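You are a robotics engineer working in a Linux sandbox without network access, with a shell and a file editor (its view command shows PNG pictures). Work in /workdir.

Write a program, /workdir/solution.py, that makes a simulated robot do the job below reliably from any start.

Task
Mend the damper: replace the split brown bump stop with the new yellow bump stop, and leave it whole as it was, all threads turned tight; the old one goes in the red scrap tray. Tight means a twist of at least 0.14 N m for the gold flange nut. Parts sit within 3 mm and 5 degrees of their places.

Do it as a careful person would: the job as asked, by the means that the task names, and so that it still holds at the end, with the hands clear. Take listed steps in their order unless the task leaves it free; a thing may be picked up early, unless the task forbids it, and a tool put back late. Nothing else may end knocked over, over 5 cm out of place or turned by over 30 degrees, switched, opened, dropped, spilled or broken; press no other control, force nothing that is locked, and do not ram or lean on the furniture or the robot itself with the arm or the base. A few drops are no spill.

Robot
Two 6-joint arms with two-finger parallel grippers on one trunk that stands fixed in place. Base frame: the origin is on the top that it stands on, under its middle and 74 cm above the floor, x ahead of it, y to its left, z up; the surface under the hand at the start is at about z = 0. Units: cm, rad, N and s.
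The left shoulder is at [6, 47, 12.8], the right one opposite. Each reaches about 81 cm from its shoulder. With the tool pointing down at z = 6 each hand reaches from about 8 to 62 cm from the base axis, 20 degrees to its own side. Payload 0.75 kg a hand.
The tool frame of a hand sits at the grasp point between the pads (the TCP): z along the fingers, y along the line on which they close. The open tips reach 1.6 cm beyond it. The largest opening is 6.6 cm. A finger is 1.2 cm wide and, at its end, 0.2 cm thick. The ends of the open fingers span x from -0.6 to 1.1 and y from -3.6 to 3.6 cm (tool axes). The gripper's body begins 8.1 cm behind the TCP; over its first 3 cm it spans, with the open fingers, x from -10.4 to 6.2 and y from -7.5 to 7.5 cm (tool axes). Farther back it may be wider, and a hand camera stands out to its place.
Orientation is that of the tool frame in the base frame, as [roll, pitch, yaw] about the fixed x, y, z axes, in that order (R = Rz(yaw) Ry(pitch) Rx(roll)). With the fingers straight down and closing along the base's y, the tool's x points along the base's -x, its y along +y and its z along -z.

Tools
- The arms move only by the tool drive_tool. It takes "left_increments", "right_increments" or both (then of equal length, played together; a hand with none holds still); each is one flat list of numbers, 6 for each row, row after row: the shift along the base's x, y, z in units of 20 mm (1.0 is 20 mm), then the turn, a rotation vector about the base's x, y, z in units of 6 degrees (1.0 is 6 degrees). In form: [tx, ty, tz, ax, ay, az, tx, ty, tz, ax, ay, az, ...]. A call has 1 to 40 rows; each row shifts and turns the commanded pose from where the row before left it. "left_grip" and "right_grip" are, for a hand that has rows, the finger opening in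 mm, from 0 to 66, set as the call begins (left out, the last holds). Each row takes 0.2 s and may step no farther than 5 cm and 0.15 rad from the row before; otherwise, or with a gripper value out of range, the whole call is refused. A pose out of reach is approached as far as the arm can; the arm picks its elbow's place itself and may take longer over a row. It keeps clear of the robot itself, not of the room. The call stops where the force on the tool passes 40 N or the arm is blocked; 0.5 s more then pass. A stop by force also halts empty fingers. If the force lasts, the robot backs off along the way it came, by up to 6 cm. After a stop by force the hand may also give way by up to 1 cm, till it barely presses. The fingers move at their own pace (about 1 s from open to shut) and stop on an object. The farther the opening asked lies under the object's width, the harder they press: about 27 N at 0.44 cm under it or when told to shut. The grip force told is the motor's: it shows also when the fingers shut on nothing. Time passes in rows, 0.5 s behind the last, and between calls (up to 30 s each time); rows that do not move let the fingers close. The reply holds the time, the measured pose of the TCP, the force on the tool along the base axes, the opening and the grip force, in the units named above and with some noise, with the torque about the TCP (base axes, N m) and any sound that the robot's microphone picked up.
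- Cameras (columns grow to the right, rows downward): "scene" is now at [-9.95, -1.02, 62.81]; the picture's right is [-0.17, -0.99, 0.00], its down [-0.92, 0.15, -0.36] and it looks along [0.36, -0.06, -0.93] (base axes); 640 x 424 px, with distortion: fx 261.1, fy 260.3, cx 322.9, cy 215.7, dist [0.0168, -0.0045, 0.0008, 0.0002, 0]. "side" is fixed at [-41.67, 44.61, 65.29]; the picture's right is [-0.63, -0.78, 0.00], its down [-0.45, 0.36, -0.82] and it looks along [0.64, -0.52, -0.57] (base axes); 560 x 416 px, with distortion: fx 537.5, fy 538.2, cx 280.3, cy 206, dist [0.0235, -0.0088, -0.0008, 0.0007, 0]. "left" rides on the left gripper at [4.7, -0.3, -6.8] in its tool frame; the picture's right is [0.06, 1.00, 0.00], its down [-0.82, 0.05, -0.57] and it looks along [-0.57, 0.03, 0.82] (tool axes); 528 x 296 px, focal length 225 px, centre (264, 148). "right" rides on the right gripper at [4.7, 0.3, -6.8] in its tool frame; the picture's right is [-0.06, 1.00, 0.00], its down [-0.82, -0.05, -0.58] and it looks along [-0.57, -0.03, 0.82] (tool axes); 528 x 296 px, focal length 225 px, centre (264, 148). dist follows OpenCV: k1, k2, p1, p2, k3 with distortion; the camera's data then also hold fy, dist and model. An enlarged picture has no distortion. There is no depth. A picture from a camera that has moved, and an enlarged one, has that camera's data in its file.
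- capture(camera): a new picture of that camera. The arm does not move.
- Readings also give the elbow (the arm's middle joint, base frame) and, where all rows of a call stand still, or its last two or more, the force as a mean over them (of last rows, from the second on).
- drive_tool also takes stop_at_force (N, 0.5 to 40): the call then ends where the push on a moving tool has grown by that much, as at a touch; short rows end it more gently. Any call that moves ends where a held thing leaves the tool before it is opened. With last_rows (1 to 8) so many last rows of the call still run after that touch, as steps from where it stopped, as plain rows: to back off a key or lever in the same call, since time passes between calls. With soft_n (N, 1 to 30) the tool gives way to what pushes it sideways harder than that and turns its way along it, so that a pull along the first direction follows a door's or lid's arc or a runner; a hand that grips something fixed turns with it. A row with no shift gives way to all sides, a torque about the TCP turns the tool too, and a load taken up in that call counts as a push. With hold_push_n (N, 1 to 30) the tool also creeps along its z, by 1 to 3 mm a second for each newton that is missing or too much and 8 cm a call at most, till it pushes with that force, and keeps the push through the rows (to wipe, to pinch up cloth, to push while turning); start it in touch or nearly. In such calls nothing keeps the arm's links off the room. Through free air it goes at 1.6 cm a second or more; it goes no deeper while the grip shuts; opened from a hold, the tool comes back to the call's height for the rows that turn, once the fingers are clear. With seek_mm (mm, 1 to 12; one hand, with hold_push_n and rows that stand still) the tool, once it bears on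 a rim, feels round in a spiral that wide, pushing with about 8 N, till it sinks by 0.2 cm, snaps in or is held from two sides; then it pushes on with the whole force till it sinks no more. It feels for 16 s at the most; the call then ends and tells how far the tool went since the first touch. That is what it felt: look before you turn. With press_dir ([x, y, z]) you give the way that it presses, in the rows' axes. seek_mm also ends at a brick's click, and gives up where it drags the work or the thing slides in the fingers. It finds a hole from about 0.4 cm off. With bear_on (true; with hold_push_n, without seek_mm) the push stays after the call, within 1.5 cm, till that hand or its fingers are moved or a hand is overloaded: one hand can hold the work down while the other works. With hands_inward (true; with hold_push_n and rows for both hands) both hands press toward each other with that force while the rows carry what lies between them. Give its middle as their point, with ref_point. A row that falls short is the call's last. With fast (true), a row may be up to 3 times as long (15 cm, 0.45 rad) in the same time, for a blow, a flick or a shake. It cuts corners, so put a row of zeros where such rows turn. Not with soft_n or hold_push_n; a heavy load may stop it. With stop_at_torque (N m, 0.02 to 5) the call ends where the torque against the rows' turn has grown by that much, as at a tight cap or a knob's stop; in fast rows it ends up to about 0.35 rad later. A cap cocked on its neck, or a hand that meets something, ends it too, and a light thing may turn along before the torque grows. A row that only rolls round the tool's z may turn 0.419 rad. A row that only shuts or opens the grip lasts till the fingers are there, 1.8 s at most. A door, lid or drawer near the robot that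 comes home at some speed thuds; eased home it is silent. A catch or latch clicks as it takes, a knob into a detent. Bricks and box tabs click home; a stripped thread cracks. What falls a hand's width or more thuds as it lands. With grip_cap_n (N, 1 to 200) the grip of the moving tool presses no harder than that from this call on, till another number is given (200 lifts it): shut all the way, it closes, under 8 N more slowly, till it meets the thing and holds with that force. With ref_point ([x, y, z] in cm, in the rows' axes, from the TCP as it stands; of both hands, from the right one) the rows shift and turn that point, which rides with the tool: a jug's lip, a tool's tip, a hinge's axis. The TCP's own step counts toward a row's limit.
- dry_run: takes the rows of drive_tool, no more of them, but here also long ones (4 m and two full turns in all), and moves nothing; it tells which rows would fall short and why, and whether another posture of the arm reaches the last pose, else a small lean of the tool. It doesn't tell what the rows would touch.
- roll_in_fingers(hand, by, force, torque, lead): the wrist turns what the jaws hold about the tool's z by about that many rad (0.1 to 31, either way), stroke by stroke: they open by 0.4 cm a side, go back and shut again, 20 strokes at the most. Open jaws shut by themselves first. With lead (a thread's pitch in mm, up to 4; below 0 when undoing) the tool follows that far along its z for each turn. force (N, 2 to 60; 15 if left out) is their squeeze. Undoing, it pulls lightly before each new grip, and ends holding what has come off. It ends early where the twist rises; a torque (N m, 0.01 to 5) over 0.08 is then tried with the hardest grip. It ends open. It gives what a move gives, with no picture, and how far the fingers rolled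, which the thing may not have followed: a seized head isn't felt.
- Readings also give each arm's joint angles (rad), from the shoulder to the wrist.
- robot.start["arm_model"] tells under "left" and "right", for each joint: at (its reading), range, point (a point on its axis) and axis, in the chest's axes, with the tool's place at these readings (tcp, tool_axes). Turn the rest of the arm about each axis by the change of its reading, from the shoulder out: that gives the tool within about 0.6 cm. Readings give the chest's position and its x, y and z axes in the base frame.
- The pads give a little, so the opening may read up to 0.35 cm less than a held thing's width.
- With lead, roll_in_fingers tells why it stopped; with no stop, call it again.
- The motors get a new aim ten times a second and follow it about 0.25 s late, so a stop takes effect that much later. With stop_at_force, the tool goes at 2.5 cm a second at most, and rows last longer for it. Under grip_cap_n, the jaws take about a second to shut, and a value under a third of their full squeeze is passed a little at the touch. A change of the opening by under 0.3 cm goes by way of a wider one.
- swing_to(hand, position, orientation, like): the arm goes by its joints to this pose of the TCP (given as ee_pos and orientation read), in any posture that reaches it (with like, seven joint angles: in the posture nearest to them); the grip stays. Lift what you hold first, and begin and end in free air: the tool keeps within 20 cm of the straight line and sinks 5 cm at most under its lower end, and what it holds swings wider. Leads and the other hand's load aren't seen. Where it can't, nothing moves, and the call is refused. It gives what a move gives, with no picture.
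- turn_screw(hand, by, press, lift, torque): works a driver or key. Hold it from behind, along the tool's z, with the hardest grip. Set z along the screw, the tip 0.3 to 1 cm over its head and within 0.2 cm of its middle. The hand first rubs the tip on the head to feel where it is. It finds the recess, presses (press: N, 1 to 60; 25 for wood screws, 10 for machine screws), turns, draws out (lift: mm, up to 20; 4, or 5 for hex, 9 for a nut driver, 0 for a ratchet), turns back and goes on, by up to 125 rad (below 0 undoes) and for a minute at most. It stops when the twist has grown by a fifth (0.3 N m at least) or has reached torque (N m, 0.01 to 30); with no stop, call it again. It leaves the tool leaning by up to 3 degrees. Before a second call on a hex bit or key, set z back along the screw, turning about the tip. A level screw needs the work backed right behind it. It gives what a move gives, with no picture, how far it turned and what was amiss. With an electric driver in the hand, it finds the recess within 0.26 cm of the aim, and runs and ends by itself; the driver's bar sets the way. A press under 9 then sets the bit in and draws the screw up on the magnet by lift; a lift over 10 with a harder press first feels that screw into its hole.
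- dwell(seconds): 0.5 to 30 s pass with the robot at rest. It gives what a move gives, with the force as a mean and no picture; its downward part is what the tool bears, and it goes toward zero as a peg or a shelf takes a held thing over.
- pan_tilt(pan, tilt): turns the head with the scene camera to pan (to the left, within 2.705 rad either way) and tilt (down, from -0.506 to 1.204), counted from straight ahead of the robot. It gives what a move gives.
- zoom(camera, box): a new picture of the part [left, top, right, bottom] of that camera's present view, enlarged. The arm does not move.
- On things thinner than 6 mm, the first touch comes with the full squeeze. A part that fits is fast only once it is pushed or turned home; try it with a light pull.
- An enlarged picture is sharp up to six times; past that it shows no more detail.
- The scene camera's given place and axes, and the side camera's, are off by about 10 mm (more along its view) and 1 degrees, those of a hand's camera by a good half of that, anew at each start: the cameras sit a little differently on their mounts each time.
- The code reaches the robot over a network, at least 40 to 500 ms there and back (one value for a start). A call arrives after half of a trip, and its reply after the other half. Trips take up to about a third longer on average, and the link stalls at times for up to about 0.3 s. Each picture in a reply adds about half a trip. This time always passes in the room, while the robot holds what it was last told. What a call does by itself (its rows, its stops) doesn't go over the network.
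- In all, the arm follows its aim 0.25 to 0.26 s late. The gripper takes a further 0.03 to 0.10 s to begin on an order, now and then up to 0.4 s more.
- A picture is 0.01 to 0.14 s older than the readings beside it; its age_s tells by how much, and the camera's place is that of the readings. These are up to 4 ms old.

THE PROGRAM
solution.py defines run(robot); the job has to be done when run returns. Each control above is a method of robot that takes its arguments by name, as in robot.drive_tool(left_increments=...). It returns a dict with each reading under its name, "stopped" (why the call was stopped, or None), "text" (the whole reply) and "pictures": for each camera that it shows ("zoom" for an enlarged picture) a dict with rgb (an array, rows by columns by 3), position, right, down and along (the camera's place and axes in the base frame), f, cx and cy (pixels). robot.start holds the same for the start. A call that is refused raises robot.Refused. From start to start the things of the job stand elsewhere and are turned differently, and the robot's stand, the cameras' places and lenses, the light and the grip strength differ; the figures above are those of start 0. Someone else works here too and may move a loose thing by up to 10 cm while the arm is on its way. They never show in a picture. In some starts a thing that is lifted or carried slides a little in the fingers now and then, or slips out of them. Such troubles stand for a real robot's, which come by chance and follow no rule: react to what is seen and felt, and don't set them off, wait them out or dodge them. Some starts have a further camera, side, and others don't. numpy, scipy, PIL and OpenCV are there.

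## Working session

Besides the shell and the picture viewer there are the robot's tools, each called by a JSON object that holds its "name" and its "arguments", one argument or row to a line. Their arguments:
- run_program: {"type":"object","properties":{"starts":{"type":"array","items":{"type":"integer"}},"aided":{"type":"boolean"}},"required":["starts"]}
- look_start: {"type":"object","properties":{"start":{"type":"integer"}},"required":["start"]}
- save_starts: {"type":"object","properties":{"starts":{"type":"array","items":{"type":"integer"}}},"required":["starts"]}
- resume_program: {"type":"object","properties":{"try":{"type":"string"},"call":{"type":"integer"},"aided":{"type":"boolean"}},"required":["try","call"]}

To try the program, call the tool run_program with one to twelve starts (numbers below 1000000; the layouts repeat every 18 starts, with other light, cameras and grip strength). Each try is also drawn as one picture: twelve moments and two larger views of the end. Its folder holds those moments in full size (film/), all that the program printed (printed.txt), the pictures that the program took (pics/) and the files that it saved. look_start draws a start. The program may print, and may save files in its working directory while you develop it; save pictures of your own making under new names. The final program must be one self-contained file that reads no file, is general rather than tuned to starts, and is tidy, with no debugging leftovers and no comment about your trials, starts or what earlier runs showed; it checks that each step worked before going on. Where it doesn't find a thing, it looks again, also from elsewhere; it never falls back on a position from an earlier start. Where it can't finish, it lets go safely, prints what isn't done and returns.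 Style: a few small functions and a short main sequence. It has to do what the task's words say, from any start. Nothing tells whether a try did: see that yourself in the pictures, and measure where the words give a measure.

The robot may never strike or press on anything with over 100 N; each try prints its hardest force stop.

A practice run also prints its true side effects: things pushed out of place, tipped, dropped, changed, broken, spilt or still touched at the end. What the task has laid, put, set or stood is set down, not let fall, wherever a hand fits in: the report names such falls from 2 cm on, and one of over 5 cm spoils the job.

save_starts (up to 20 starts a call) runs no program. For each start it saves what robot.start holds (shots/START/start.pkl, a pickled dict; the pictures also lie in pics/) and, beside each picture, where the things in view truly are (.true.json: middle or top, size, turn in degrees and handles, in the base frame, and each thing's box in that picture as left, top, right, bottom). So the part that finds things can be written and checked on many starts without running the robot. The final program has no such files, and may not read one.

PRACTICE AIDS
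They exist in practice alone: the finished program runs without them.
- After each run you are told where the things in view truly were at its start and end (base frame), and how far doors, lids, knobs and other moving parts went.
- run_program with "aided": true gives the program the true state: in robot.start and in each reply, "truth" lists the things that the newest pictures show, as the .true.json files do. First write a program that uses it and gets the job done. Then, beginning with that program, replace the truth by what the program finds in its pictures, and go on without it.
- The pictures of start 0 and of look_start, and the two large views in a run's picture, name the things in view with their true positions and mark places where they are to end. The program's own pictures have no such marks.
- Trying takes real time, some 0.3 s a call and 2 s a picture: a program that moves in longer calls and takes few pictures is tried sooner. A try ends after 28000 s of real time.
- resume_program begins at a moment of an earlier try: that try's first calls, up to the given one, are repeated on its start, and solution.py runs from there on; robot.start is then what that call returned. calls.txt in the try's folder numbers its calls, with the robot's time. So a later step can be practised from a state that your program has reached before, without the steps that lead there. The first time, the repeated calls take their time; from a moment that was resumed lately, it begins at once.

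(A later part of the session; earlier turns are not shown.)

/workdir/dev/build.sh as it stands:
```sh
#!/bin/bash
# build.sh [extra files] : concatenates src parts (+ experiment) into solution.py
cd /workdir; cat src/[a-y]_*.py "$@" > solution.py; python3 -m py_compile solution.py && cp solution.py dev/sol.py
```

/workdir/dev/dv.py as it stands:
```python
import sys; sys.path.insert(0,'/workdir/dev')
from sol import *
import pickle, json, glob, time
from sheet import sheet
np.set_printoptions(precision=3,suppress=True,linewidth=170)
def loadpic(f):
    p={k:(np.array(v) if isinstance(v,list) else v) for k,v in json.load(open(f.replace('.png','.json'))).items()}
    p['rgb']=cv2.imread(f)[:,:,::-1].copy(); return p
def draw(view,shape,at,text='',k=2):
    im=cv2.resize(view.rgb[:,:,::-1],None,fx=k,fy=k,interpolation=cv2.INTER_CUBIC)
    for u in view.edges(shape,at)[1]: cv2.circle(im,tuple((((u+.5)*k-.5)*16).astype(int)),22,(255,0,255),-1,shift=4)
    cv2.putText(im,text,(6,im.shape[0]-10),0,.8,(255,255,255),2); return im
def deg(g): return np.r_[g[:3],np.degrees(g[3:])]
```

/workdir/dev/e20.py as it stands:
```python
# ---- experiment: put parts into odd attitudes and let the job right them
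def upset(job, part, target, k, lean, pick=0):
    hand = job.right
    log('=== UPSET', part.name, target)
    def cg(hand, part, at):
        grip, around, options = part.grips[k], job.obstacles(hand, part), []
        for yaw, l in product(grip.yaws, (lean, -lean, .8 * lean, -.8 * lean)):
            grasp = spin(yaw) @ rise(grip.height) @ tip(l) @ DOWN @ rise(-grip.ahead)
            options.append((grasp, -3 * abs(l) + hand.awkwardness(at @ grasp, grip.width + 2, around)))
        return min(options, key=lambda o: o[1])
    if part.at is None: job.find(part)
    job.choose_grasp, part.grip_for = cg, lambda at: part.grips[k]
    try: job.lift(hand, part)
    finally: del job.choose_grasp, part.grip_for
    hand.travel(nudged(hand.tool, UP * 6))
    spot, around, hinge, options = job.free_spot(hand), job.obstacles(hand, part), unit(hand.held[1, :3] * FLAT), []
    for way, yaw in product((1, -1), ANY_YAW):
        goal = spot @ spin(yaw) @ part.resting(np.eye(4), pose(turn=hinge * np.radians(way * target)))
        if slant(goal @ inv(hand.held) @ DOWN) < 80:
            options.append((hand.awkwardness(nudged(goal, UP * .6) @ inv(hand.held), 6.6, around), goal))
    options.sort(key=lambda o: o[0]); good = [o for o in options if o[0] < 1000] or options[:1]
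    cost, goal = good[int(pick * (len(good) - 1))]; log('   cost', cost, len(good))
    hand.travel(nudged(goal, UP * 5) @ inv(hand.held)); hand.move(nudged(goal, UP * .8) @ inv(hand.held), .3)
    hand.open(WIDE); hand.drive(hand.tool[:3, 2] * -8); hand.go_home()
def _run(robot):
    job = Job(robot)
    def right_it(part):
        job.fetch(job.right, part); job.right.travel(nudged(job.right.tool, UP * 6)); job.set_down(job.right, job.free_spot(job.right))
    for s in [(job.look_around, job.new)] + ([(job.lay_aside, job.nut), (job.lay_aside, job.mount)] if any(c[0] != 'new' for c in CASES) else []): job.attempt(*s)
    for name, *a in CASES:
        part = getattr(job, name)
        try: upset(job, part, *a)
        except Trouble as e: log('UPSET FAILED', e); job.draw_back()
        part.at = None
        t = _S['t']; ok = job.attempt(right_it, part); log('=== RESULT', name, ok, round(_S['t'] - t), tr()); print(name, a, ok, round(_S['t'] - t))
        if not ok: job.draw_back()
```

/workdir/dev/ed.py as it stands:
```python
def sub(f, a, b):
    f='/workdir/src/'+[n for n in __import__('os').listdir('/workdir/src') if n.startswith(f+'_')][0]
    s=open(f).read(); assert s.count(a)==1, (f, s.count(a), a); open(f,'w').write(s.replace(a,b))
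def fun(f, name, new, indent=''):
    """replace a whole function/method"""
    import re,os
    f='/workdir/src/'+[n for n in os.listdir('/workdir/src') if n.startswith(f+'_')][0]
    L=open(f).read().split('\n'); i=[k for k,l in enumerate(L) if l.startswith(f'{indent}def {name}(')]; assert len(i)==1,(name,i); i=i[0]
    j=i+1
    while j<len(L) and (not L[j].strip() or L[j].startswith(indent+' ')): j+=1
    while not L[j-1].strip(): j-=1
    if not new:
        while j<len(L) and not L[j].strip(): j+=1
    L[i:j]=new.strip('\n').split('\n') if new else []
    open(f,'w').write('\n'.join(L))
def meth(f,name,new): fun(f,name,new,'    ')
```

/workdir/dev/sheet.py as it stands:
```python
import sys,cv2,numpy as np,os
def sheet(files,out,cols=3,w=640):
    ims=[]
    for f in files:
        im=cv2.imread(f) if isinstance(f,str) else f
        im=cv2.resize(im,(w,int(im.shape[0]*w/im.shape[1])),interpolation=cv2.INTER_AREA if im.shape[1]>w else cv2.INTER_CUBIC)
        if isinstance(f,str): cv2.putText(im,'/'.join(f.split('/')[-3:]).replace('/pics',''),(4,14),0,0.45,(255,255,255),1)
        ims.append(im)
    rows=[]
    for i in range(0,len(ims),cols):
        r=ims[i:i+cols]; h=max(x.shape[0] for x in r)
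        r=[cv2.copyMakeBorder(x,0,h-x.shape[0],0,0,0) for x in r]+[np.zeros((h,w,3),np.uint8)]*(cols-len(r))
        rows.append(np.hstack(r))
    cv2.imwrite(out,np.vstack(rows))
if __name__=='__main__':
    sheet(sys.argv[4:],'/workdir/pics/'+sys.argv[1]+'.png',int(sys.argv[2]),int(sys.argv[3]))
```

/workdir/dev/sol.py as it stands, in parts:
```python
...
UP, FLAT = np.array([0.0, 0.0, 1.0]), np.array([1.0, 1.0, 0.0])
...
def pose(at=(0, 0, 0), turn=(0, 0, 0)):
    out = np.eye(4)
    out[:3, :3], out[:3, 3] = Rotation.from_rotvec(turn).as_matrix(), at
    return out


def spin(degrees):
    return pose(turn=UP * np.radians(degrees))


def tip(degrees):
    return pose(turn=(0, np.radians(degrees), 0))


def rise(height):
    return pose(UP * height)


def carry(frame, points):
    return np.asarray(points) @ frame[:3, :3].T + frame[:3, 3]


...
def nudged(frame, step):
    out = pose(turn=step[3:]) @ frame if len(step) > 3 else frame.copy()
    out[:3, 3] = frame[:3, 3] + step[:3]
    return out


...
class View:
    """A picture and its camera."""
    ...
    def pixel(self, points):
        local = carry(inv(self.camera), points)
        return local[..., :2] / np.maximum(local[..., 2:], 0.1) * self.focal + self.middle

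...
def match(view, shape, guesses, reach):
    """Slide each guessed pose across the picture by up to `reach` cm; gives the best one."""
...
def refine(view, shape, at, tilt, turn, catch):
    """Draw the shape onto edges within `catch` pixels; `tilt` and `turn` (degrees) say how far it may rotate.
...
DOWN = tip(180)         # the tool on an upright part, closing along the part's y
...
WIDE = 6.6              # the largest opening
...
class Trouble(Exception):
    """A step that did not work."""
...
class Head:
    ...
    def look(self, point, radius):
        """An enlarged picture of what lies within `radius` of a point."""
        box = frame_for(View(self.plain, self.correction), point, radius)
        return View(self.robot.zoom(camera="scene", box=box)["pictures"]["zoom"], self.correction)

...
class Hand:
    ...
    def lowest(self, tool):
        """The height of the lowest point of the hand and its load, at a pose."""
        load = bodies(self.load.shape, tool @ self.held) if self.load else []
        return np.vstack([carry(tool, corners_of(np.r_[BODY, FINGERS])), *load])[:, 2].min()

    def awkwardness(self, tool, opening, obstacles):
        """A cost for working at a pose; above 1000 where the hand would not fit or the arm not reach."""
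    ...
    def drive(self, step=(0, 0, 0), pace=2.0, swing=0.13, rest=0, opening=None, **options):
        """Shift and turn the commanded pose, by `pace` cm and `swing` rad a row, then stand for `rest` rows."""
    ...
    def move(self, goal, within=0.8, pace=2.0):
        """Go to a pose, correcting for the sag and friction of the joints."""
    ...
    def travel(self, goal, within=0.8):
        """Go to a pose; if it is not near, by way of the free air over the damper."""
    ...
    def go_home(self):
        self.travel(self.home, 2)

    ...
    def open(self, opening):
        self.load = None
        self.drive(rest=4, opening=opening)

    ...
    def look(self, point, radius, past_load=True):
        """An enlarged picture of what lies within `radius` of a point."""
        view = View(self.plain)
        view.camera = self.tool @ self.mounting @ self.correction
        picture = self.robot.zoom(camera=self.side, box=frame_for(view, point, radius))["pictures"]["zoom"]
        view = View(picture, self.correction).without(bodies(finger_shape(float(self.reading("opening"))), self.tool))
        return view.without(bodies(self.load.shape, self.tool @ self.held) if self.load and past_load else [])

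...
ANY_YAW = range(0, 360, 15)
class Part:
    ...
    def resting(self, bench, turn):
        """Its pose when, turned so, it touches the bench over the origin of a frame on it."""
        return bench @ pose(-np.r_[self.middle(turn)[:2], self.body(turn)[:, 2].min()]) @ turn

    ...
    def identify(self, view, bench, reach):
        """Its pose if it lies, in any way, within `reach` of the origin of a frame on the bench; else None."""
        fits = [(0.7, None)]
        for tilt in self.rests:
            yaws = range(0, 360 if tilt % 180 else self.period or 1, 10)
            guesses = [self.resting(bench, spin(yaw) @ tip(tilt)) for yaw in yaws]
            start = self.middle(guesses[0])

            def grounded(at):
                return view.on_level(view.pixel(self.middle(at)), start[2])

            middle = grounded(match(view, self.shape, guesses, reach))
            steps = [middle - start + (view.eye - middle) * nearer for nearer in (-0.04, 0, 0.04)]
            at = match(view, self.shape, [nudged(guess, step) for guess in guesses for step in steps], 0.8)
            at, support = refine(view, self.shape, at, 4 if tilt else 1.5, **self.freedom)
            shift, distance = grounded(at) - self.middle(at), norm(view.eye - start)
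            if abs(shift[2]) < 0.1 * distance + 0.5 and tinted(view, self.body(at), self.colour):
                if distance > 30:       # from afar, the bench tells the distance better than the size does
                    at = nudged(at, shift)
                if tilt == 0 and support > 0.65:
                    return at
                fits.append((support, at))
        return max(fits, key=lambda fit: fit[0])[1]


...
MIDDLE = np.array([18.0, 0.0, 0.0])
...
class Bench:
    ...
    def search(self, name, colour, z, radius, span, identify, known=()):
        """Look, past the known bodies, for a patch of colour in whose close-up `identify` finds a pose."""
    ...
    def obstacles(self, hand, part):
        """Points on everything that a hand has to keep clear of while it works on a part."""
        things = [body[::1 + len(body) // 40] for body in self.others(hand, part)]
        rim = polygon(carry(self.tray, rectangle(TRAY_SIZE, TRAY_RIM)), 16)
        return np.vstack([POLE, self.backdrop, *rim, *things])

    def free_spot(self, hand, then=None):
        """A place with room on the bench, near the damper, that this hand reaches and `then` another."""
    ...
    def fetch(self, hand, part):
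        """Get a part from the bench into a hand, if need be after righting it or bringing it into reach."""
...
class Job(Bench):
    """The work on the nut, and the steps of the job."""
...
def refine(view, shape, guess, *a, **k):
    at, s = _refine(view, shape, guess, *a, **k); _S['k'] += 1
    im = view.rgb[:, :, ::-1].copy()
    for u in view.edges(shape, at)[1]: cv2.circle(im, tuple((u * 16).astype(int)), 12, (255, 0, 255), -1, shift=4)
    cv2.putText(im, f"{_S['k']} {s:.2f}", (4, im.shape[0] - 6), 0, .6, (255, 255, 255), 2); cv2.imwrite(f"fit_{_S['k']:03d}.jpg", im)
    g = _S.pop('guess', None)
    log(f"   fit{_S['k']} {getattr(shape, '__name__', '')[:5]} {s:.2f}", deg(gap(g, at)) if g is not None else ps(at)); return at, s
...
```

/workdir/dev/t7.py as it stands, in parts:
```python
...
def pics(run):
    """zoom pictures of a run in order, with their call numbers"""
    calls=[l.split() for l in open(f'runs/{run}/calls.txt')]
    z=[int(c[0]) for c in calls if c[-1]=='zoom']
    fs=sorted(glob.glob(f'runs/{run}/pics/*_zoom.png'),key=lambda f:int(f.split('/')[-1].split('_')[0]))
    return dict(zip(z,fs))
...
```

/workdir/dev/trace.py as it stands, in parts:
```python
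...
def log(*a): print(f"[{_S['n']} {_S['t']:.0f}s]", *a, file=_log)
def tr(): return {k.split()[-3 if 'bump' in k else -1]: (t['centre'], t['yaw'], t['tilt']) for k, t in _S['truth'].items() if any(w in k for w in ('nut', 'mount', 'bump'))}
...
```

```bash
cd /workdir && python3 - <<'EOF'
s=open('dev/e20.py').read()
i=s.index('def upset'); j=s.index('def _run')
s=s[:i]+'''def upset(job, part, target, pick=0):
    hand = job.right
    log('=== UPSET', part.name, target)
    job.fetch(hand, part)
    hand.travel(nudged(hand.tool, UP * 6))
    spot, around, options = job.free_spot(hand), job.obstacles(hand, part), []
    for h in range(4, 22):
        for way, yaw in product((1, -1), ANY_YAW):
            goal = spot @ rise(h) @ spin(yaw) @ tip(way * target) @ DOWN
            if hand.lowest(goal) > 2.5: options.append((hand.awkwardness(goal, 6.6, around), goal))
        good = sorted([o for o in options if o[0] < 100], key=lambda o: o[0])
        if good: break
    if not good: raise Trouble('no pose')
    cost, goal = good[int(pick * (len(good) - 1))]; log('   cost', cost, len(good), h)
    hand.travel(nudged(goal, UP * 5)); hand.move(goal, .5)
    hand.open(WIDE); hand.drive(UP * 8); hand.go_home()
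'''+s[j:]
s=s.replace("        part.at = None\n","        part.at = None; job.head.look(MIDDLE, 32); log('=== DROPPED', tr())\n")
open('dev/e20.py','w').write(s)
EOF
cat > /tmp/c.py <<'EOF'
CASES = [('mount', 105, 0), ('nut', 100, 0), ('nut', 110, .6), ('mount', 115, 1), ('nut', 90, 1), ('mount', 110, .5)]
EOF
dev/build.sh dev/trace.py dev/e20.py /tmp/c.py
```

```text
(no output)
```

{"name": "run_program", "arguments": {
  "starts": [12,14],
  "aided": true
}}

```text
start 12: the program ran to its end; ended at 1049 s after 670 calls; force stops 4, the hardest at 51 N; side effects: none; picture: runs/026_start12/film.png
truly, at the start (base frame, cm): yellow bump stop middle [7.2, -14.2, 2.8], turned 28.0 degrees; top mount middle [23.0, -10.0, 9.2], turned -90.0 degrees; gold flange nut middle [23.0, -10.0, 10.9], turned -90.0 degrees; split brown bump stop middle [23.0, -10.0, 4.6], turned -90.0 degrees; scrap top [24.5, 14.0, 0.4], turned -90.0 degrees; red scrap tray middle [24.5, 14.0, 1.8], turned -90.0 degrees; leaflet middle [46.3, -10.7, 13.3], turned -98.0 degrees
truly, at the end (base frame, cm): yellow bump stop middle [7.2, -14.2, 2.8], turned 28.0 degrees; top mount middle [14.4, -1.1, 1.2], turned -43.0 degrees; gold flange nut middle [4.5, -24.6, 0.6], turned -44.0 degrees; split brown bump stop middle [23.0, -10.0, 4.6], turned -90.0 degrees; scrap top [24.5, 14.0, 0.4], turned -90.0 degrees; red scrap tray middle [24.5, 14.0, 1.8], turned -90.0 degrees; leaflet middle [46.3, -10.7, 13.3], turned -98.0 degrees; carton of spacers middle [55.5, 42.0, 2.1], turned -83.0 degrees
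mount [105, 0] True 46
nut [100, 0] True 83
nut [110, 0.6] True 41
mount [115, 1] True 38
right_it: the right hand was stopped in row 2 (right hand): the force on the tool passed its limit at 51 N (the readings are from after the stop); the commanded pose is now the measured one
right_it: the right hand was stopped in row 1 (right hand): the force on the tool passed its limit at 43 N (the readings are from after the stop); the commanded pose is now the measured one
right_it: the right hand was stopped in row 2 (right hand): the force on the tool passed its limit at 45 N (the readings are from after the stop); the commanded pose is now the measured one
right_it: the right hand was stopped in row 2 (right hand): the force on the tool passed its limit at 40 N (the readings are from after the stop); the commanded pose is now the measured one
nut [90, 1] True 287
mount [110, 0.5] True 39

start 14: the program ran to its end; ended at 1531 s after 1016 calls; force stops 1, the hardest at 52 N; side effects: dp nut on the floor; picture: runs/026_start14/film.png
truly, at the start (base frame, cm): yellow bump stop middle [14.4, -17.4, 2.8], turned 143.0 degrees; top mount middle [13.0, -5.0, 9.2], turned -90.0 degrees; gold flange nut middle [13.0, -5.0, 10.9], turned -90.0 degrees; split brown bump stop middle [13.0, -5.0, 4.6], turned -90.0 degrees; scrap top [14.5, 19.0, 0.4], turned -90.0 degrees; leaflet middle [42.9, 8.1, 13.3], turned -88.0 degrees; red scrap tray middle [14.5, 19.0, 1.8], turned -90.0 degrees
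truly, at the end (base frame, cm): yellow bump stop middle [14.4, -17.4, 2.8], turned 143.0 degrees; top mount middle [27.1, -13.2, 1.2], turned -93.0 degrees; gold flange nut middle [-31.9, -94.3, -73.0], turned 27.0 degrees; split brown bump stop middle [13.0, -5.0, 4.6], turned -90.0 degrees; scrap top [14.5, 19.0, 0.4], turned -90.0 degrees; leaflet middle [42.9, 8.1, 13.3], turned -88.0 degrees; red scrap tray middle [14.5, 19.0, 1.8], turned -90.0 degrees; carton of spacers middle [45.5, 47.0, 2.1], turned -83.0 degrees; carton of bushes middle [54.5, 38.0, 1.8], turned -92.0 degrees; carton of split pins middle [54.0, -47.0, 1.5], turned -94.0 degrees; carton of gaiters middle [54.0, 49.0, 1.5], turned -87.0 degrees
right_it: the mount is not where it should be
right_it: the mount is not where it should be
right_it: the mount is not where it should be
mount [105, 0] True 285
right_it: the nut is not where it should be
nut [100, 0] True 188
nut [110, 0.6] True 86
mount [115, 1] True 39
right_it: the nut is nowhere to be seen
right_it: the nut is nowhere to be seen
right_it: the nut is nowhere to be seen
right_it: the nut is nowhere to be seen
right_it: the nut is nowhere to be seen
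right_it: the nut is nowhere to be seen
nut [90, 1] False 384
mount [110, 0.5] True 40
```

```bash
cd /workdir; cat > dev/brief.sh <<'EOF'
#!/bin/bash
# brief.sh RUN PART : condensed trace with truth of one part only
grep -v "NOT TINTED\|recheck\|   fit\|choose_grasp\|free_spot\|check_load" runs/$1/trace.txt | python3 -c "
import sys,re
for l in sys.stdin:
    l=l.rstrip()
    m=re.search(r\"\{.*\}\",l)
    if m:
        p=[w for w in ('nut','mount','yellow','brown') if w in l[:m.start()]]
        d=eval(m.group(0)); l=l[:m.start()]+' '.join(str(d.get(w,'')) for w in (p or ('nut','mount')))
    print(re.sub(' +',' ',l)[:170])
"
EOF
chmod +x dev/brief.sh; dev/brief.sh 026_start12 | grep "DROPPED\|RESULT"; dev/brief.sh 026_start14 | grep "DROPPED\|RESULT";  dev/brief.sh 026_start12 | awk '/DROPPED/{n++} n==5' | head -60
```

```text
[165 274s] === DROPPED ([19.7, -25.4, 0.6], -179.0, 0) ([4.5, -24.9, 1.2], -104.0, 0)
[196 320s] === RESULT mount True 46 ([27.4, -27.9, 1.2], -89.0, 0)
[224 361s] === DROPPED ([-0.5, -32.1, 0.6], -114.0, 0) ([27.4, -27.9, 1.2], -89.0, 0)
[280 444s] === RESULT nut True 83 ([4.5, -24.8, 0.6], -133.0, 0)
[315 493s] === DROPPED ([13.3, -22.7, 0.6], -133.0, 0) ([27.4, -27.9, 1.2], -89.0, 0)
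[343 534s] === RESULT nut True 41 ([4.6, -24.5, 0.6], -133.0, 0)
[378 587s] === DROPPED ([4.6, -24.5, 0.6], -133.0, 0) ([23.6, -25.7, 1.2], -88.0, 0)
[406 625s] === RESULT mount True 38 ([15.5, -23.8, 1.2], -89.0, 0)
[432 665s] === DROPPED ([-3.8, -17.1, 1.0], 173.0, 104) ([15.5, -23.8, 1.2], -89.0, 0)
[601 952s] === RESULT nut True 287 ([4.5, -24.6, 0.6], -44.0, 0)
[642 1010s] === DROPPED ([4.5, -24.6, 0.6], -44.0, 0) ([14.1, -22.9, 1.2], -104.0, 0)
[670 1049s] === RESULT mount True 39 ([14.4, -1.1, 1.2], -43.0, 0)
[178 269s] === DROPPED ([3.3, -17.7, 0.6], 147.0, 0) ([22.5, 2.0, 1.2], -142.0, 180)
[372 554s] === RESULT mount True 285 ([21.5, -30.1, 1.2], -77.0, 0)
[397 595s] === DROPPED ([30.3, -6.9, 0.6], 127.0, 180) ([21.5, -30.1, 1.2], -77.0, 0)
[517 784s] === RESULT nut True 188 ([3.4, -17.8, 0.6], 42.0, 0)
[544 827s] === DROPPED ([11.0, 7.2, 0.6], 38.0, 0) ([21.5, -30.1, 1.2], -77.0, 0)
[603 913s] === RESULT nut True 86 ([27.3, -14.1, 0.6], 58.0, 0)
[637 965s] === DROPPED ([27.3, -14.1, 0.6], 58.0, 0) ([3.5, -18.2, 1.2], -77.0, 0)
[665 1003s] === RESULT mount True 39 ([25.5, 1.9, 1.2], -107.0, 0)
[693 1045s] === DROPPED ([-31.9, -94.3, -73.0], 27.0, 104) ([25.5, 1.9, 1.2], -107.0, 0)
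[944 1429s] === RESULT nut False 384 ([-31.9, -94.3, -73.0], 27.0, 104)
[988 1491s] === DROPPED ([-31.9, -94.3, -73.0], 27.0, 104) ([3.3, -18.1, 1.2], -108.0, 0)
[1016 1531s] === RESULT mount True 40 ([27.1, -13.2, 1.2], -93.0, 0)
[432 665s] === DROPPED ([-3.8, -17.1, 1.0], 173.0, 104) ([15.5, -23.8, 1.2], -89.0, 0)
[432 665s] > fetch right nut
[434 665s] find nut [ -2.87 -15.43 1.53] h96 s106 ([-3.8, -17.1, 1.0], 173.0, 104)
[434 665s] > lift right nut
[439 678s] survey right nut [ -4.48 -15.87 1.49] h54 s106 ([-3.8, -17.1, 1.0], 173.0, 104)
[450 692s] STOP stopped in row 2 (right hand): the force on the tool passed its limit at 51 N (the readings are from after the [26.78, 23.64, 26.5] [-5.65, -17.22, 2.25]
[450 692s] TROUBLE in lift right nut the right hand was stopped in row 2 (right hand): the force on the tool passed its limit at 51 N (the readings are from after the sto
[450 692s] TROUBLE in fetch right nut the right hand was stopped in row 2 (right hand): the force on the tool passed its limit at 51 N (the readings are from after the st
[450 692s] > draw_back
[460 713s] > fetch right nut
[462 713s] find nut [ -2.87 -15.43 1.53] h96 s106 ([-3.8, -17.1, 1.0], 173.0, 104)
[462 713s] > lift right nut
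[467 726s] survey right nut [ -4.56 -15.78 0.66] h96 s108 ([-3.8, -17.1, 1.0], 173.0, 104)
[477 738s] STOP stopped in row 1 (right hand): the force on the tool passed its limit at 43 N (the readings are from after the [26.78, 23.64, 26.5] [-4.06, -16.69, 2.55]
[477 738s] TROUBLE in lift right nut the right hand was stopped in row 1 (right hand): the force on the tool passed its limit at 43 N (the readings are from after the sto
[477 738s] TROUBLE in fetch right nut the right hand was stopped in row 1 (right hand): the force on the tool passed its limit at 43 N (the readings are from after the st
[477 738s] > draw_back
[486 758s] > fetch right nut
[488 758s] find nut [ -2.87 -15.43 1.53] h94 s106 ([-3.8, -17.1, 1.0], 173.0, 104)
[488 758s] > lift right nut
[493 772s] survey right nut [ -4.68 -15.77 -0. ] h88 s105 ([-3.8, -17.1, 1.0], 173.0, 104)
[500 781s] STOP stopped in row 2 (right hand): the force on the tool passed its limit at 45 N (the readings are from after the [26.78, 23.63, 26.5] [-4.37, -17.04, 2.4]
[500 781s] TROUBLE in lift right nut the right hand was stopped in row 2 (right hand): the force on the tool passed its limit at 45 N (the readings are from after the sto
[500 781s] TROUBLE in fetch right nut the right hand was stopped in row 2 (right hand): the force on the tool passed its limit at 45 N (the readings are from after the st
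[500 781s] > draw_back
[509 801s] > fetch right nut
[511 801s] find nut [ -2.87 -15.43 1.53] h95 s106 ([-3.8, -17.1, 1.0], 173.0, 104)
[511 801s] > lift right nut
[516 814s] survey right nut [ -4.48 -15.88 1.44] h52 s106 ([-3.8, -17.1, 1.0], 173.0, 104)
[525 826s] STOP stopped in row 2 (right hand): the force on the tool passed its limit at 40 N (the readings are from after the [26.78, 23.63, 26.5] [-5.16, -17.54, 2.14]
[525 826s] TROUBLE in lift right nut the right hand was stopped in row 2 (right hand): the force on the tool passed its limit at 40 N (the readings are from after the sto
[525 826s] TROUBLE in fetch right nut the right hand was stopped in row 2 (right hand): the force on the tool passed its limit at 40 N (the readings are from after the st
[525 826s] > draw_back
[534 847s] > fetch right nut
[536 847s] find nut [ -2.87 -15.43 1.53] h95 s106 ([-3.8, -17.1, 1.0], 173.0, 104)
[536 847s] > lift right nut
[541 860s] survey right nut [ -4.52 -15.88 1.38] h49 s106 ([-3.8, -17.1, 1.0], 173.0, 104)
[559 882s] close_on nut 2.01 32.9 [ 0.13 -0.42 -0.51 -1.04 70.46 0.07]
[562 885s] > set_down right
[562 885s] choose_rest right [ 26.25 -25.34 0.91] h90 s34 tool [ 25.84 -25.75 1.25 29.03 -27.82 86.49]
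[566 895s] choose_rest right [ 26.28 -25.31 0.85] h89 s30 tool [ 26.16 -24.58 1.29 33.56 -28.99 91.36]
[569 900s] press 2.08 z 2.33 [0.4 0.6 1.9] [ 3.79 -14.83 1.47 -26.79 21.46 89.9 ]
[570 903s] press 0.58 z 1.75 [0.2 1.7 3.3] [ 3.86 -14.74 0.88 -26.66 21.1 89.71]
[571 906s] press 0.0 z 1.75 [0.6 0.8 6.8] [ 3.86 -14.75 0.89 -26.73 21.02 89.73]
[574 910s] survey right nut [ 26.48 -23.47 -0.29] h43 s1 ([26.3, -23.7, 0.6], -46.0, 0)
[574 910s] > lift right nut
[579 918s] survey right nut [ 26.27 -23.17 0.3 ] h43 s2 ([26.3, -23.7, 0.6], -46.0, 0)
[587 928s] close_on nut 1.61 32.6 [ -0.05 -0.06 -2.03 0.13 0.21 -60.27]
[589 929s] > set_down right
[589 929s] choose_rest right [ 4. -24. 0.31] h45 s2 tool [ 3.93 -24.04 2.34 1.37 -1.9 105.25]
[593 937s] choose_rest right [ 4. -24. 0.31] h45 s2 tool [ 4.05 -23.96 2.47 1.28 -1.68 104.54]
[596 942s] press 1.64 z 3.76 [0. 0.4 2.4] [-18.59 -15.13 1.77 0.41 0.16 46.25]
[597 945s] press 1.43 z 2.33 [-0.4 -2.3 9.8] [-18.61 -15.15 0.34 0.41 0.16 46.25]
[598 948s] press 0.0 z 2.33 [ 0.2 -1.2 6.4] [-18.61 -15.14 0.34 0.53 0.15 46.25]
[601 952s] survey right nut [ 3.88 -23.8 0.41] h44 s2 ([4.5, -24.6, 0.6], -44.0, 0)
[601 952s] === RESULT nut True 287 ([4.5, -24.6, 0.6], -44.0, 0)
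[601 952s] === UPSET mount 110
[601 952s] > fetch right mount
[601 952s] > lift right mount
[608 963s] survey right mount [ 15.32 -23.1 0.24] h-0 s2 ([15.5, -23.8, 1.2], -89.0, 0)
```

```bash
cd /workdir && dev/brief.sh 026_start14 | awk '/DROPPED/{n++} n==1||n==2' | grep -v "press\|> fetch\|> lift\|TROUBLE in fetch" | head -80
```

```text
[178 269s] === DROPPED ([3.3, -17.7, 0.6], 147.0, 0) ([22.5, 2.0, 1.2], -142.0, 180)
[194 283s] find mount [23.55 2.01 1.97] h-48 s176 ([22.5, 2.0, 1.2], -142.0, 180)
[198 291s] TROUBLE in survey right mount the mount is not where it should be
[198 291s] TROUBLE in lift right mount the mount is not where it should be
[198 291s] > draw_back
[216 318s] find mount [23.86 2.12 1.97] h-49 s178 ([22.5, 2.0, 1.2], -142.0, 180)
[220 326s] TROUBLE in survey right mount the mount is not where it should be
[220 326s] TROUBLE in lift right mount the mount is not where it should be
[220 326s] > draw_back
[239 354s] find mount [23.84 2.11 1.98] h-50 s179 ([22.5, 2.0, 1.2], -142.0, 180)
[243 361s] survey right mount [22.79 1.79 2.4 ] h-51 s176 ([22.5, 2.0, 1.2], -142.0, 180)
[251 370s] close_on mount 5.12 30.6 [ -0.02 0.02 -0.14 -124.63 124.7 -4.84]
[254 373s] > set_down right
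[254 373s] choose_rest right [ 25.9 -29.01 1.97] h30 s177 tool [ 25.89 -28.98 2.11 -7.72 0.6 119.71]
[259 383s] choose_rest right [ 25.9 -29.01 1.97] h32 s177 tool [ 25.74 -28.92 2.15 -7.11 0.44 120.62]
[267 398s] survey right mount [ 26.12 -29.01 2.68] h-149 s173 ([25.7, -29.0, 1.2], -62.0, 180)
[272 406s] survey right mount [ 24.93 -29.52 1.89] h-149 s178 ([25.7, -29.0, 1.2], -62.0, 180)
[278 414s] TROUBLE in lift right mount the mount is not where it should be
[278 414s] > draw_back
[303 449s] find mount [ 29.78 -21.34 1.98] h-151 s179 ([27.3, -20.8, 1.2], -62.0, 180)
[308 460s] survey right mount [ 26.56 -21.29 1.68] h-149 s178 ([27.3, -20.8, 1.2], -62.0, 180)
[319 473s] close_on mount 5.15 31.0 [ 0.32 -0.12 -0.21 -101.05 -100.46 41.75]
[321 474s] > set_down right
[321 474s] choose_rest right [ 26.05 -12.16 5.2 ] h15 s76 tool [ 26.15 -12.14 5.59 40.09 47.97 -66.68]
[326 483s] choose_rest right [ 26.08 -12.15 5.2 ] h16 s76 tool [ 25.98 -12.11 5.56 39.2 47.67 -66.31]
[331 494s] > ease_over right
[334 498s] STOP stopped in row 1 (right hand): the held thing left the tool; the commanded pose is now the measured one [26.92, 23.63, 26.34] [26.28, -13.78, 3.89]
[337 504s] STOP stopped in row 5 (right hand): the force on the tool passed its limit at 52 N (the readings are from after the [26.92, 23.64, 26.34] [26.39, -14.4, 3.18]
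[338 505s] STOP stopped in row 1 (right hand): the held thing left the tool; the commanded pose is now the measured one [26.92, 23.63, 26.34] [26.31, -14.26, 3.22]
[341 509s] survey right mount [ 26.79 -15.02 -0.58] h22 s3 ([27.0, -14.7, 1.2], -71.0, 0)
[347 520s] survey right mount [ 27.7 -14.93 -0.1 ] h21 s3 ([27.0, -14.7, 1.2], -71.0, 0)
[357 531s] close_on mount 4.74 31.0 [ -0.02 -0.04 -2.49 0.16 -0.04 -179.94]
[360 533s] > set_down right
[360 533s] choose_rest right [ 21.75 -30.25 -0.22] h15 s3 tool [ 21.63 -30.31 2.26 3.96 -0.01 -165. ]
[364 540s] choose_rest right [ 21.75 -30.25 -0.22] h15 s3 tool [ 21.64 -30.33 2.3 5.22 0.1 -164.89]
[372 554s] survey right mount [ 22.07 -30.44 -0.03] h15 s2 ([21.5, -30.1, 1.2], -77.0, 0)
[372 554s] === RESULT mount True 285 ([21.5, -30.1, 1.2], -77.0, 0)
[372 554s] === UPSET nut 100
[377 564s] survey right nut [ 4.22 -17.49 -0.54] h-1 s3 ([3.3, -17.7, 0.6], 147.0, 0)
[385 572s] close_on nut 1.61 31.0 [ 0.04 -0.01 -2. -0.74 -0.04 179.57]
[387 574s] cost 7.543796624574111 2 15
[392 586s] SOUND heard: thud
[397 595s] === DROPPED ([30.3, -6.9, 0.6], 127.0, 180) ([21.5, -30.1, 1.2], -77.0, 0)
[399 595s] find nut [31.77 -6.71 0.88] h-142 s179 ([30.3, -6.9, 0.6], 127.0, 180)
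[403 605s] survey right nut [30.84 -6.39 1.71] h-141 s179 ([30.3, -6.9, 0.6], 127.0, 180)
[415 621s] close_on nut 2.08 30.7 [ 0.08 0.07 -0.95 0.02 -130.16 -0.27]
[417 622s] > set_down right
[417 622s] choose_rest right [ 4.4 -18.02 1.03] h155 s109 tool [ 4.58 -18.23 1.94 6.94 20.2 -29.05]
[417 622s] SLOW 4.0
[421 633s] choose_rest right [ 4.42 -17.99 1.03] h169 s109 tool [ 4.71 -18.23 1.72 5.94 19.45 -25.48]
[421 633s] SLOW 4.0
[429 651s] survey right nut [ 5.1 -18.23 1.17] h-7 s106 ([4.1, -17.4, 1.0], 61.0, 94)
[434 660s] survey right nut [ 5.47 -17.07 1.53] h-15 s106 ([4.1, -17.4, 1.0], 61.0, 94)
[437 663s] TROUBLE in lift right nut the nut is not where it should be
[437 663s] > draw_back
[456 695s] find nut [ 6.08 -18.76 0.96] h-24 s102 ([4.1, -17.4, 1.0], 61.0, 94)
[460 704s] survey right nut [ 5.51 -17.06 1.3 ] h-23 s105 ([4.1, -17.4, 1.0], 61.0, 94)
[470 716s] close_on nut 2.08 31.3 [ 0.07 0.05 -0.92 -109.37 -0.49 142.53]
[472 717s] > set_down right
[472 717s] choose_rest right [ 27.64 -13.28 0.39] h118 s37 tool [ 27.82 -13.77 1.16 21.76 33.22 -56.45]
[476 724s] choose_rest right [ 27.66 -13.26 0.39] h117 s37 tool [ 28. -13.88 1.26 19.26 33.54 -50.93]
[484 738s] survey right nut [ 28.09 -13.38 -0.69] h-0 s2 ([28.6, -13.0, 0.6], 27.0, 0)
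[489 746s] survey right nut [ 29.24 -13.33 -0.02] h-0 s2 ([28.6, -13.0, 0.6], 27.0, 0)
[503 760s] close_on nut 1.61 31.4 [ 0.02 -0.03 -2.11 -0.04 -0.13 60.13]
[505 762s] > set_down right
[505 762s] choose_rest right [ 4. -17.75 -0.22] h15 s3 tool [ 3.92 -17.74 1.89 1.38 -2.19 -45.1 ]
[509 769s] choose_rest right [ 4. -17.75 -0.22] h15 s3 tool [ 3.9 -17.84 1.96 1.45 -2.07 -44.53]
[517 784s] survey right nut [ 4.14 -17.77 -0.12] h15 s2 ([3.4, -17.8, 0.6], 42.0, 0)
[517 784s] === RESULT nut True 188 ([3.4, -17.8, 0.6], 42.0, 0)
[517 784s] === UPSET nut 110
[520 788s] survey right nut [ 4.41 -17.78 -0.11] h13 s3 ([3.4, -17.8, 0.6], 42.0, 0)
[530 798s] close_on nut 1.61 30.7 [-0.01 0. -1.9 0.14 -0.08 60.07]
[532 799s] cost 12.43544227265124 1 20
[538 816s] SOUND heard: thud
```

```bash
cd /workdir && awk '/DROPPED/{n++} n==1' runs/026_start14/trace.txt | grep "fit.* mount\|TROUBLE in survey\|survey" | cut -c1-90 | head -40; echo; awk '/DROPPED/{n++} n==5' runs/026_start12/trace.txt | grep "fit.* nut_s\|survey" | cut -c1-90 | head -34
```

```text
[180 269s]    fit54 mount 0.53 [23.59  2.08  1.3 ] h129 s1
[180 269s]    fit55 mount 0.70 [24.75  2.18  0.34] h-49 s179
[181 269s]    fit56 mount 0.31 [39.89 -8.49 -1.05] h130 s3
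[181 269s]    fit57 mount 0.41 [36.4  -8.67  4.22] h-43 s177
[182 269s]    fit58 mount 0.36 [33.38 23.42  1.88] h11 s3
[182 269s]    fit59 mount 0.29 [36.27 25.35  1.33] h-9 s175
[183 269s]    fit60 mount 0.35 [36.35 11.29 -1.29] h8 s3
[183 269s]    fit61 mount 0.35 [39.49 12.13 -1.84] h-159 s177
[184 269s]    fit62 mount 0.34 [36.43 20.85 -1.33] h172 s2
[184 269s]    fit63 mount 0.34 [37.19 21.12 -1.25] h-176 s177
[186 269s]    fit64 mount 0.53 [23.61  2.08  1.26] h129 s1
[186 269s]    fit65 mount 0.69 [24.76  2.17  0.32] h-49 s179
[187 269s]    fit66 mount 0.34 [39.9  -8.5  -1.06] h130 s3
[187 269s]    fit67 mount 0.40 [36.36 -8.66  4.27] h-43 s177
[188 269s]    fit68 mount 0.36 [33.36 23.41  1.9 ] h11 s3
[188 269s]    fit69 mount 0.29 [36.19 25.31  1.44] h-9 s175
[189 269s]    fit70 mount 0.36 [35.81 11.12 -0.55] h9 s3
[189 269s]    fit71 mount 0.37 [39.35 12.09 -1.64] h-159 s176
[190 269s]    fit72 mount 0.36 [36.36 20.83 -1.24] h172 s2
[190 269s]    fit73 mount 0.35 [37.51 21.25 -1.61] h-174 s177
[193 283s]    fit74 mount 0.32 [38.23 -8.27  1.32] h148 s3
[193 283s]    fit75 mount 0.35 [ 43.82 -10.73  -1.23] h-76 s174
[194 283s]    fit76 mount 0.42 [21.62 -0.05 -0.17] h118 s3
[194 283s]    fit77 mount 0.83 [24.54  3.14 -0.19] h-48 s176
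[198 291s]    fit78 mount 0.36 [23.39  2.27  1.08] h129 s2
[198 291s]    fit79 mount 0.70 [22.88  1.78  2.4 ] h-50 s176
[198 291s] TROUBLE in survey right mount   the mount is not where it should be
[207 308s]    fit80 mount 0.44 [ -0.92  -0.08   1.04   1.87  -0.55 -53.51]
[207 308s]    fit81 mount 0.36 [-0.92 -0.07 -0.33 -2.35  0.09 65.49]
[207 308s]    fit82 mount 0.37 [-0.85 -0.09 -1.85 -2.41  0.02 63.85]
[209 308s]    fit83 mount 0.35 [33.37 23.41  1.91] h11 s3
[209 308s]    fit84 mount 0.29 [36.11 25.27  1.55] h-9 s176
[210 308s]    fit85 mount 0.37 [36.31 20.81 -1.18] h172 s2
[210 308s]    fit86 mount 0.34 [39.1  22.02 -3.51] h-170 s177
[211 308s]    fit87 mount 0.37 [36.07 11.19 -0.91] h8 s3
[211 308s]    fit88 mount 0.35 [39.26 12.07 -1.52] h-159 s176
[212 308s]    fit89 mount 0.27 [45.8  45.59 -2.75] h171 s3
[212 308s]    fit90 mount 0.31 [48.82 47.59  0.22] h-39 s174
[213 308s]    fit91 mount 0.44 [23.81  2.1   0.88] h130 s2
[213 308s]    fit92 mount 0.57 [23.73  2.02  2.13] h-49 s177

[434 665s]    fit115 nut_s 0.53 [ -2.52 -17.04  -3.69] h47 s2
[434 665s]    fit116 nut_s 0.83 [ -2.59 -16.29  -1.94] h96 s106
[434 665s]    fit117 nut_s 0.72 [ -2.62 -16.68  -2.34] h-140 s178
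[439 678s]    fit118 nut_s 0.51 [ -5.81 -15.94  -3.31] h12 s2
[439 678s]    fit119 nut_s 0.91 [ -4.48 -15.87   1.49] h54 s106
[439 678s]    fit120 nut_s 0.44 [ -5.3  -16.46  -1.47] h-130 s178
[439 678s]    survey right nut   [ -4.48 -15.87   1.49] h54 s106 {'yellow': ([7.2, -14.2, 
[443 684s]    fit121 nut_s 0.85 [-0.26  0.14 -1.92 -0.51 -1.39  0.35]
[445 686s]    fit122 nut_s 0.68 [ 0.07 -0.52  0.96 -1.12 -3.96 -0.82]
[448 689s]    fit123 nut_s 0.67 [ 0.07 -0.11  0.   -2.4  -5.31 -1.62]
[460 713s]    fit124 nut_s 0.46 [ 0.29  0.15 -0.98  0.07  0.11 -0.39]
[462 713s]    fit125 nut_s 0.52 [ -2.5  -17.1   -3.92] h46 s2
[462 713s]    fit126 nut_s 0.87 [ -2.59 -16.27  -1.87] h96 s106
[462 713s]    fit127 nut_s 0.70 [ -2.63 -16.66  -2.21] h-140 s178
[467 726s]    fit128 nut_s 0.47 [ -5.89 -15.84  -3.75] h12 s2
[467 726s]    fit129 nut_s 0.85 [ -4.56 -15.78   0.66] h96 s108
[467 726s]    fit130 nut_s 0.52 [ -4.74 -15.93  -0.58] h-160 s178
[467 726s]    survey right nut   [ -4.56 -15.78   0.66] h96 s108 {'yellow': ([7.2, -14.2, 
[470 730s]    fit131 nut_s 0.77 [ 0.1  -0.17 -0.37 -0.5   4.03  1.39]
[473 733s]    fit132 nut_s 0.76 [ 0.1  -0.16  0.55 -0.45  2.08  1.03]
[475 735s]    fit133 nut_s 0.62 [ 0.07 -0.11  0.24 -0.17  2.69  1.11]
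[486 758s]    fit134 nut_s 0.48 [ 0.34  0.08 -1.03  0.11  0.08 -1.72]
[488 758s]    fit135 nut_s 0.50 [ -2.43 -17.48  -5.32] h-1 s2
[488 758s]    fit136 nut_s 0.80 [ -2.59 -16.28  -1.89] h94 s106
[488 758s]    fit137 nut_s 0.74 [ -2.64 -16.6   -2.  ] h-160 s179
[493 772s]    fit138 nut_s 0.48 [ -5.81 -15.92  -3.7 ] h11 s2
[493 772s]    fit139 nut_s 0.84 [ -4.68 -15.77  -0.  ] h88 s105
[493 772s]    fit140 nut_s 0.39 [ -5.26 -16.45  -1.47] h-130 s178
[493 772s]    survey right nut   [ -4.68 -15.77  -0.  ] h88 s105 {'yellow': ([7.2, -14.2, 
[495 775s]    fit141 nut_s 0.75 [ 0.15 -0.15 -0.13 -1.01  1.59 -0.04]
[497 777s]    fit142 nut_s 0.75 [-0.01 -0.28  0.55  0.4   3.45  0.68]
[499 778s]    fit143 nut_s 0.70 [ 0.03 -0.1   0.56  0.93  3.98  1.05]
[509 801s]    fit144 nut_s 0.44 [ 0.41  0.05 -1.39  0.02  0.16 -2.26]
[511 801s]    fit145 nut_s 0.50 [ -2.43 -17.49  -5.36] h-0 s2
```

```bash
cd /workdir && a=runs/026_start14; b=runs/026_start12; python3 dev/sheet.py a 3 460 $a/fit_055.jpg $a/fit_077.jpg $a/fit_079.jpg $b/fit_119.jpg $b/fit_121.jpg $b/fit_123.jpg $b/fit_129.jpg $b/fit_132.jpg $b/fit_116.jpg
```

```text
(no output)
```

View /workdir/pics/a.png

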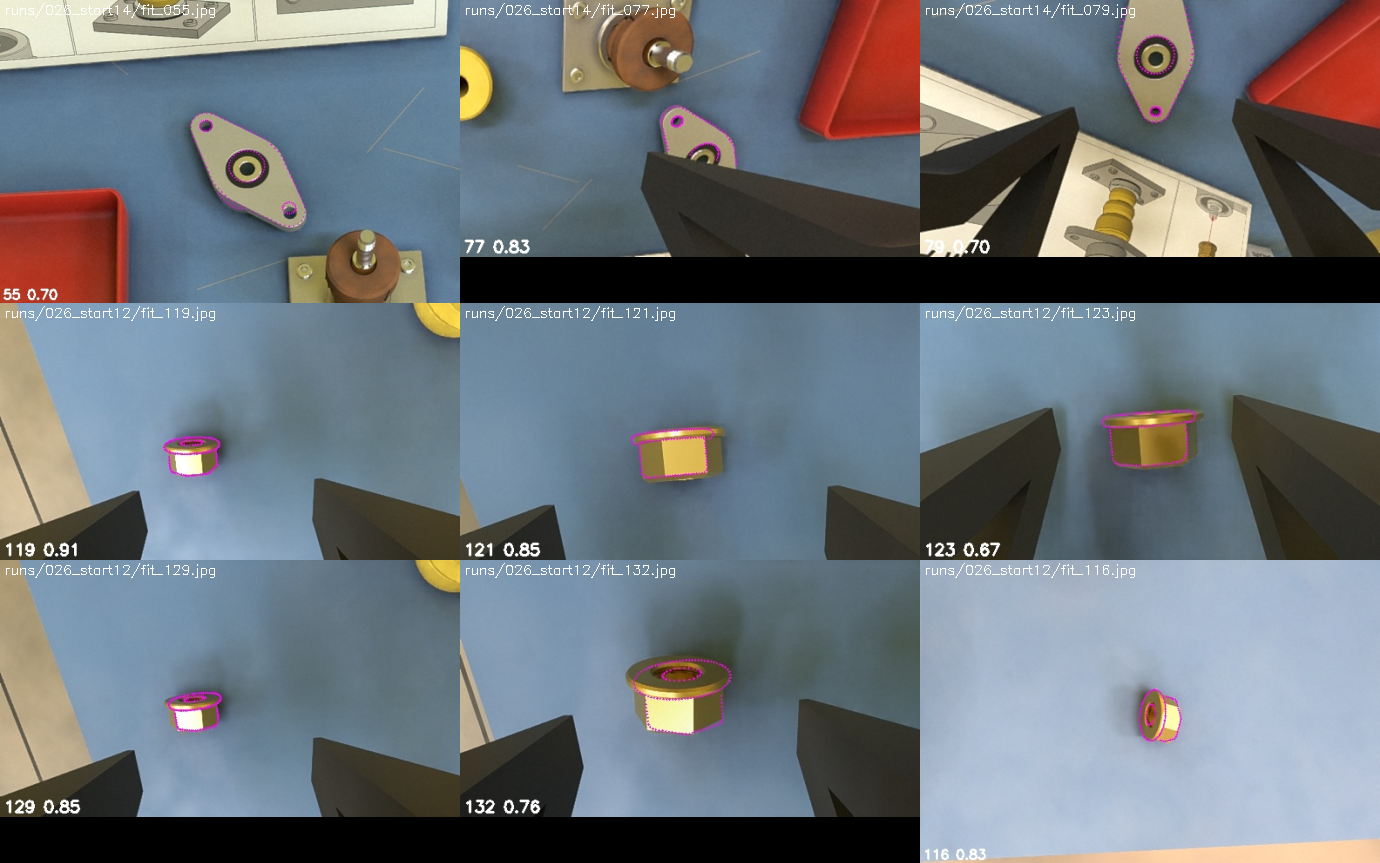

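```bash
cd /workdir && cat > /tmp/e1.py <<'EOF'
import sys; sys.path.insert(0,'dev')
from ed import *
sub('f',"self.resting(bench, spin(yaw) @ tip(tilt)) for yaw","self.resting(bench, spin(yaw) @ tip(tilt) @ spin(90)) for yaw")
sub('g',"107: 24","104: 24")
EOF
python3 /tmp/e1.py; dev/build.sh; cat > dev/t17.py <<'EOF'
from t7 import *
job=Job(R)
p=pics('026_start14')
ims=[]
for k in (180,198,243,272):
    v=View(loadpic(p[k])); 
    xy=(22.5,2) if k<260 else (25,-29.3)
    at=match(v,mount_shape,[job.mount.resting(pose((*xy,z)),spin(y)@tip(180)) for y in range(0,180,10) for z in (-1,0,1)],3)
    at,s=refine(v,mount_shape,at,4,10,9); print(k,s,at[:3,3])
    g=np.mgrid[-3:3:.02,-6:6:.02].transpose(1,2,0); px=v.pixel(carry(at,np.dstack([g,0*g[...,0]]))).astype(np.float32)
    im=cv2.remap(v.rgb[:,:,::-1],px,None,cv2.INTER_CUBIC); ims.append(im)
    r=np.arange(.3,2.2,.03); a=np.linspace(0,6.28,90)
    pts=np.dstack([r[:,None]*np.cos(a),r[:,None]*np.sin(a),0*r[:,None]*a]); prof=cv2.remap(v.tone,v.pixel(carry(at,pts)).astype(np.float32),None,cv2.INTER_CUBIC).mean((1,2))
    d=np.abs(np.diff(prof)); print([(round(r[i]+.015,2),round(float(d[i]),2)) for i in range(1,len(d)-1) if d[i]>=max(d[i-1],d[i+1]) and d[i]>.015])
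cv2.imwrite('pics/a.png',np.vstack([np.hstack(ims[:2]),np.hstack(ims[2:])]))
EOF
python3 dev/t17.py
```

```text
180 0.6967741935483871 [22.749  2.318 -0.31 ]
[(np.float64(0.73), 0.03), (np.float64(0.85), 0.04), (np.float64(1.21), 0.02), (np.float64(1.36), 0.04), (np.float64(1.57), 0.02), (np.float64(1.75), 0.03)]
198 0.8584905660377359 [22.905  2.331  2.241]
[(np.float64(0.7), 0.02), (np.float64(0.85), 0.04), (np.float64(1.33), 0.03), (np.float64(1.54), 0.02), (np.float64(1.69), 0.03)]
243 0.696078431372549 [22.533  2.043  2.213]
[(np.float64(0.67), 0.05), (np.float64(0.82), 0.06), (np.float64(1.15), 0.03), (np.float64(1.27), 0.04), (np.float64(1.39), 0.02), (np.float64(1.45), 0.02), (np.float64(1.57), 0.04)]
272 0.8283582089552238 [ 24.489 -29.46    1.562]
[(np.float64(0.43), 0.09), (np.float64(1.03), 0.06), (np.float64(1.45), 0.07)]
```

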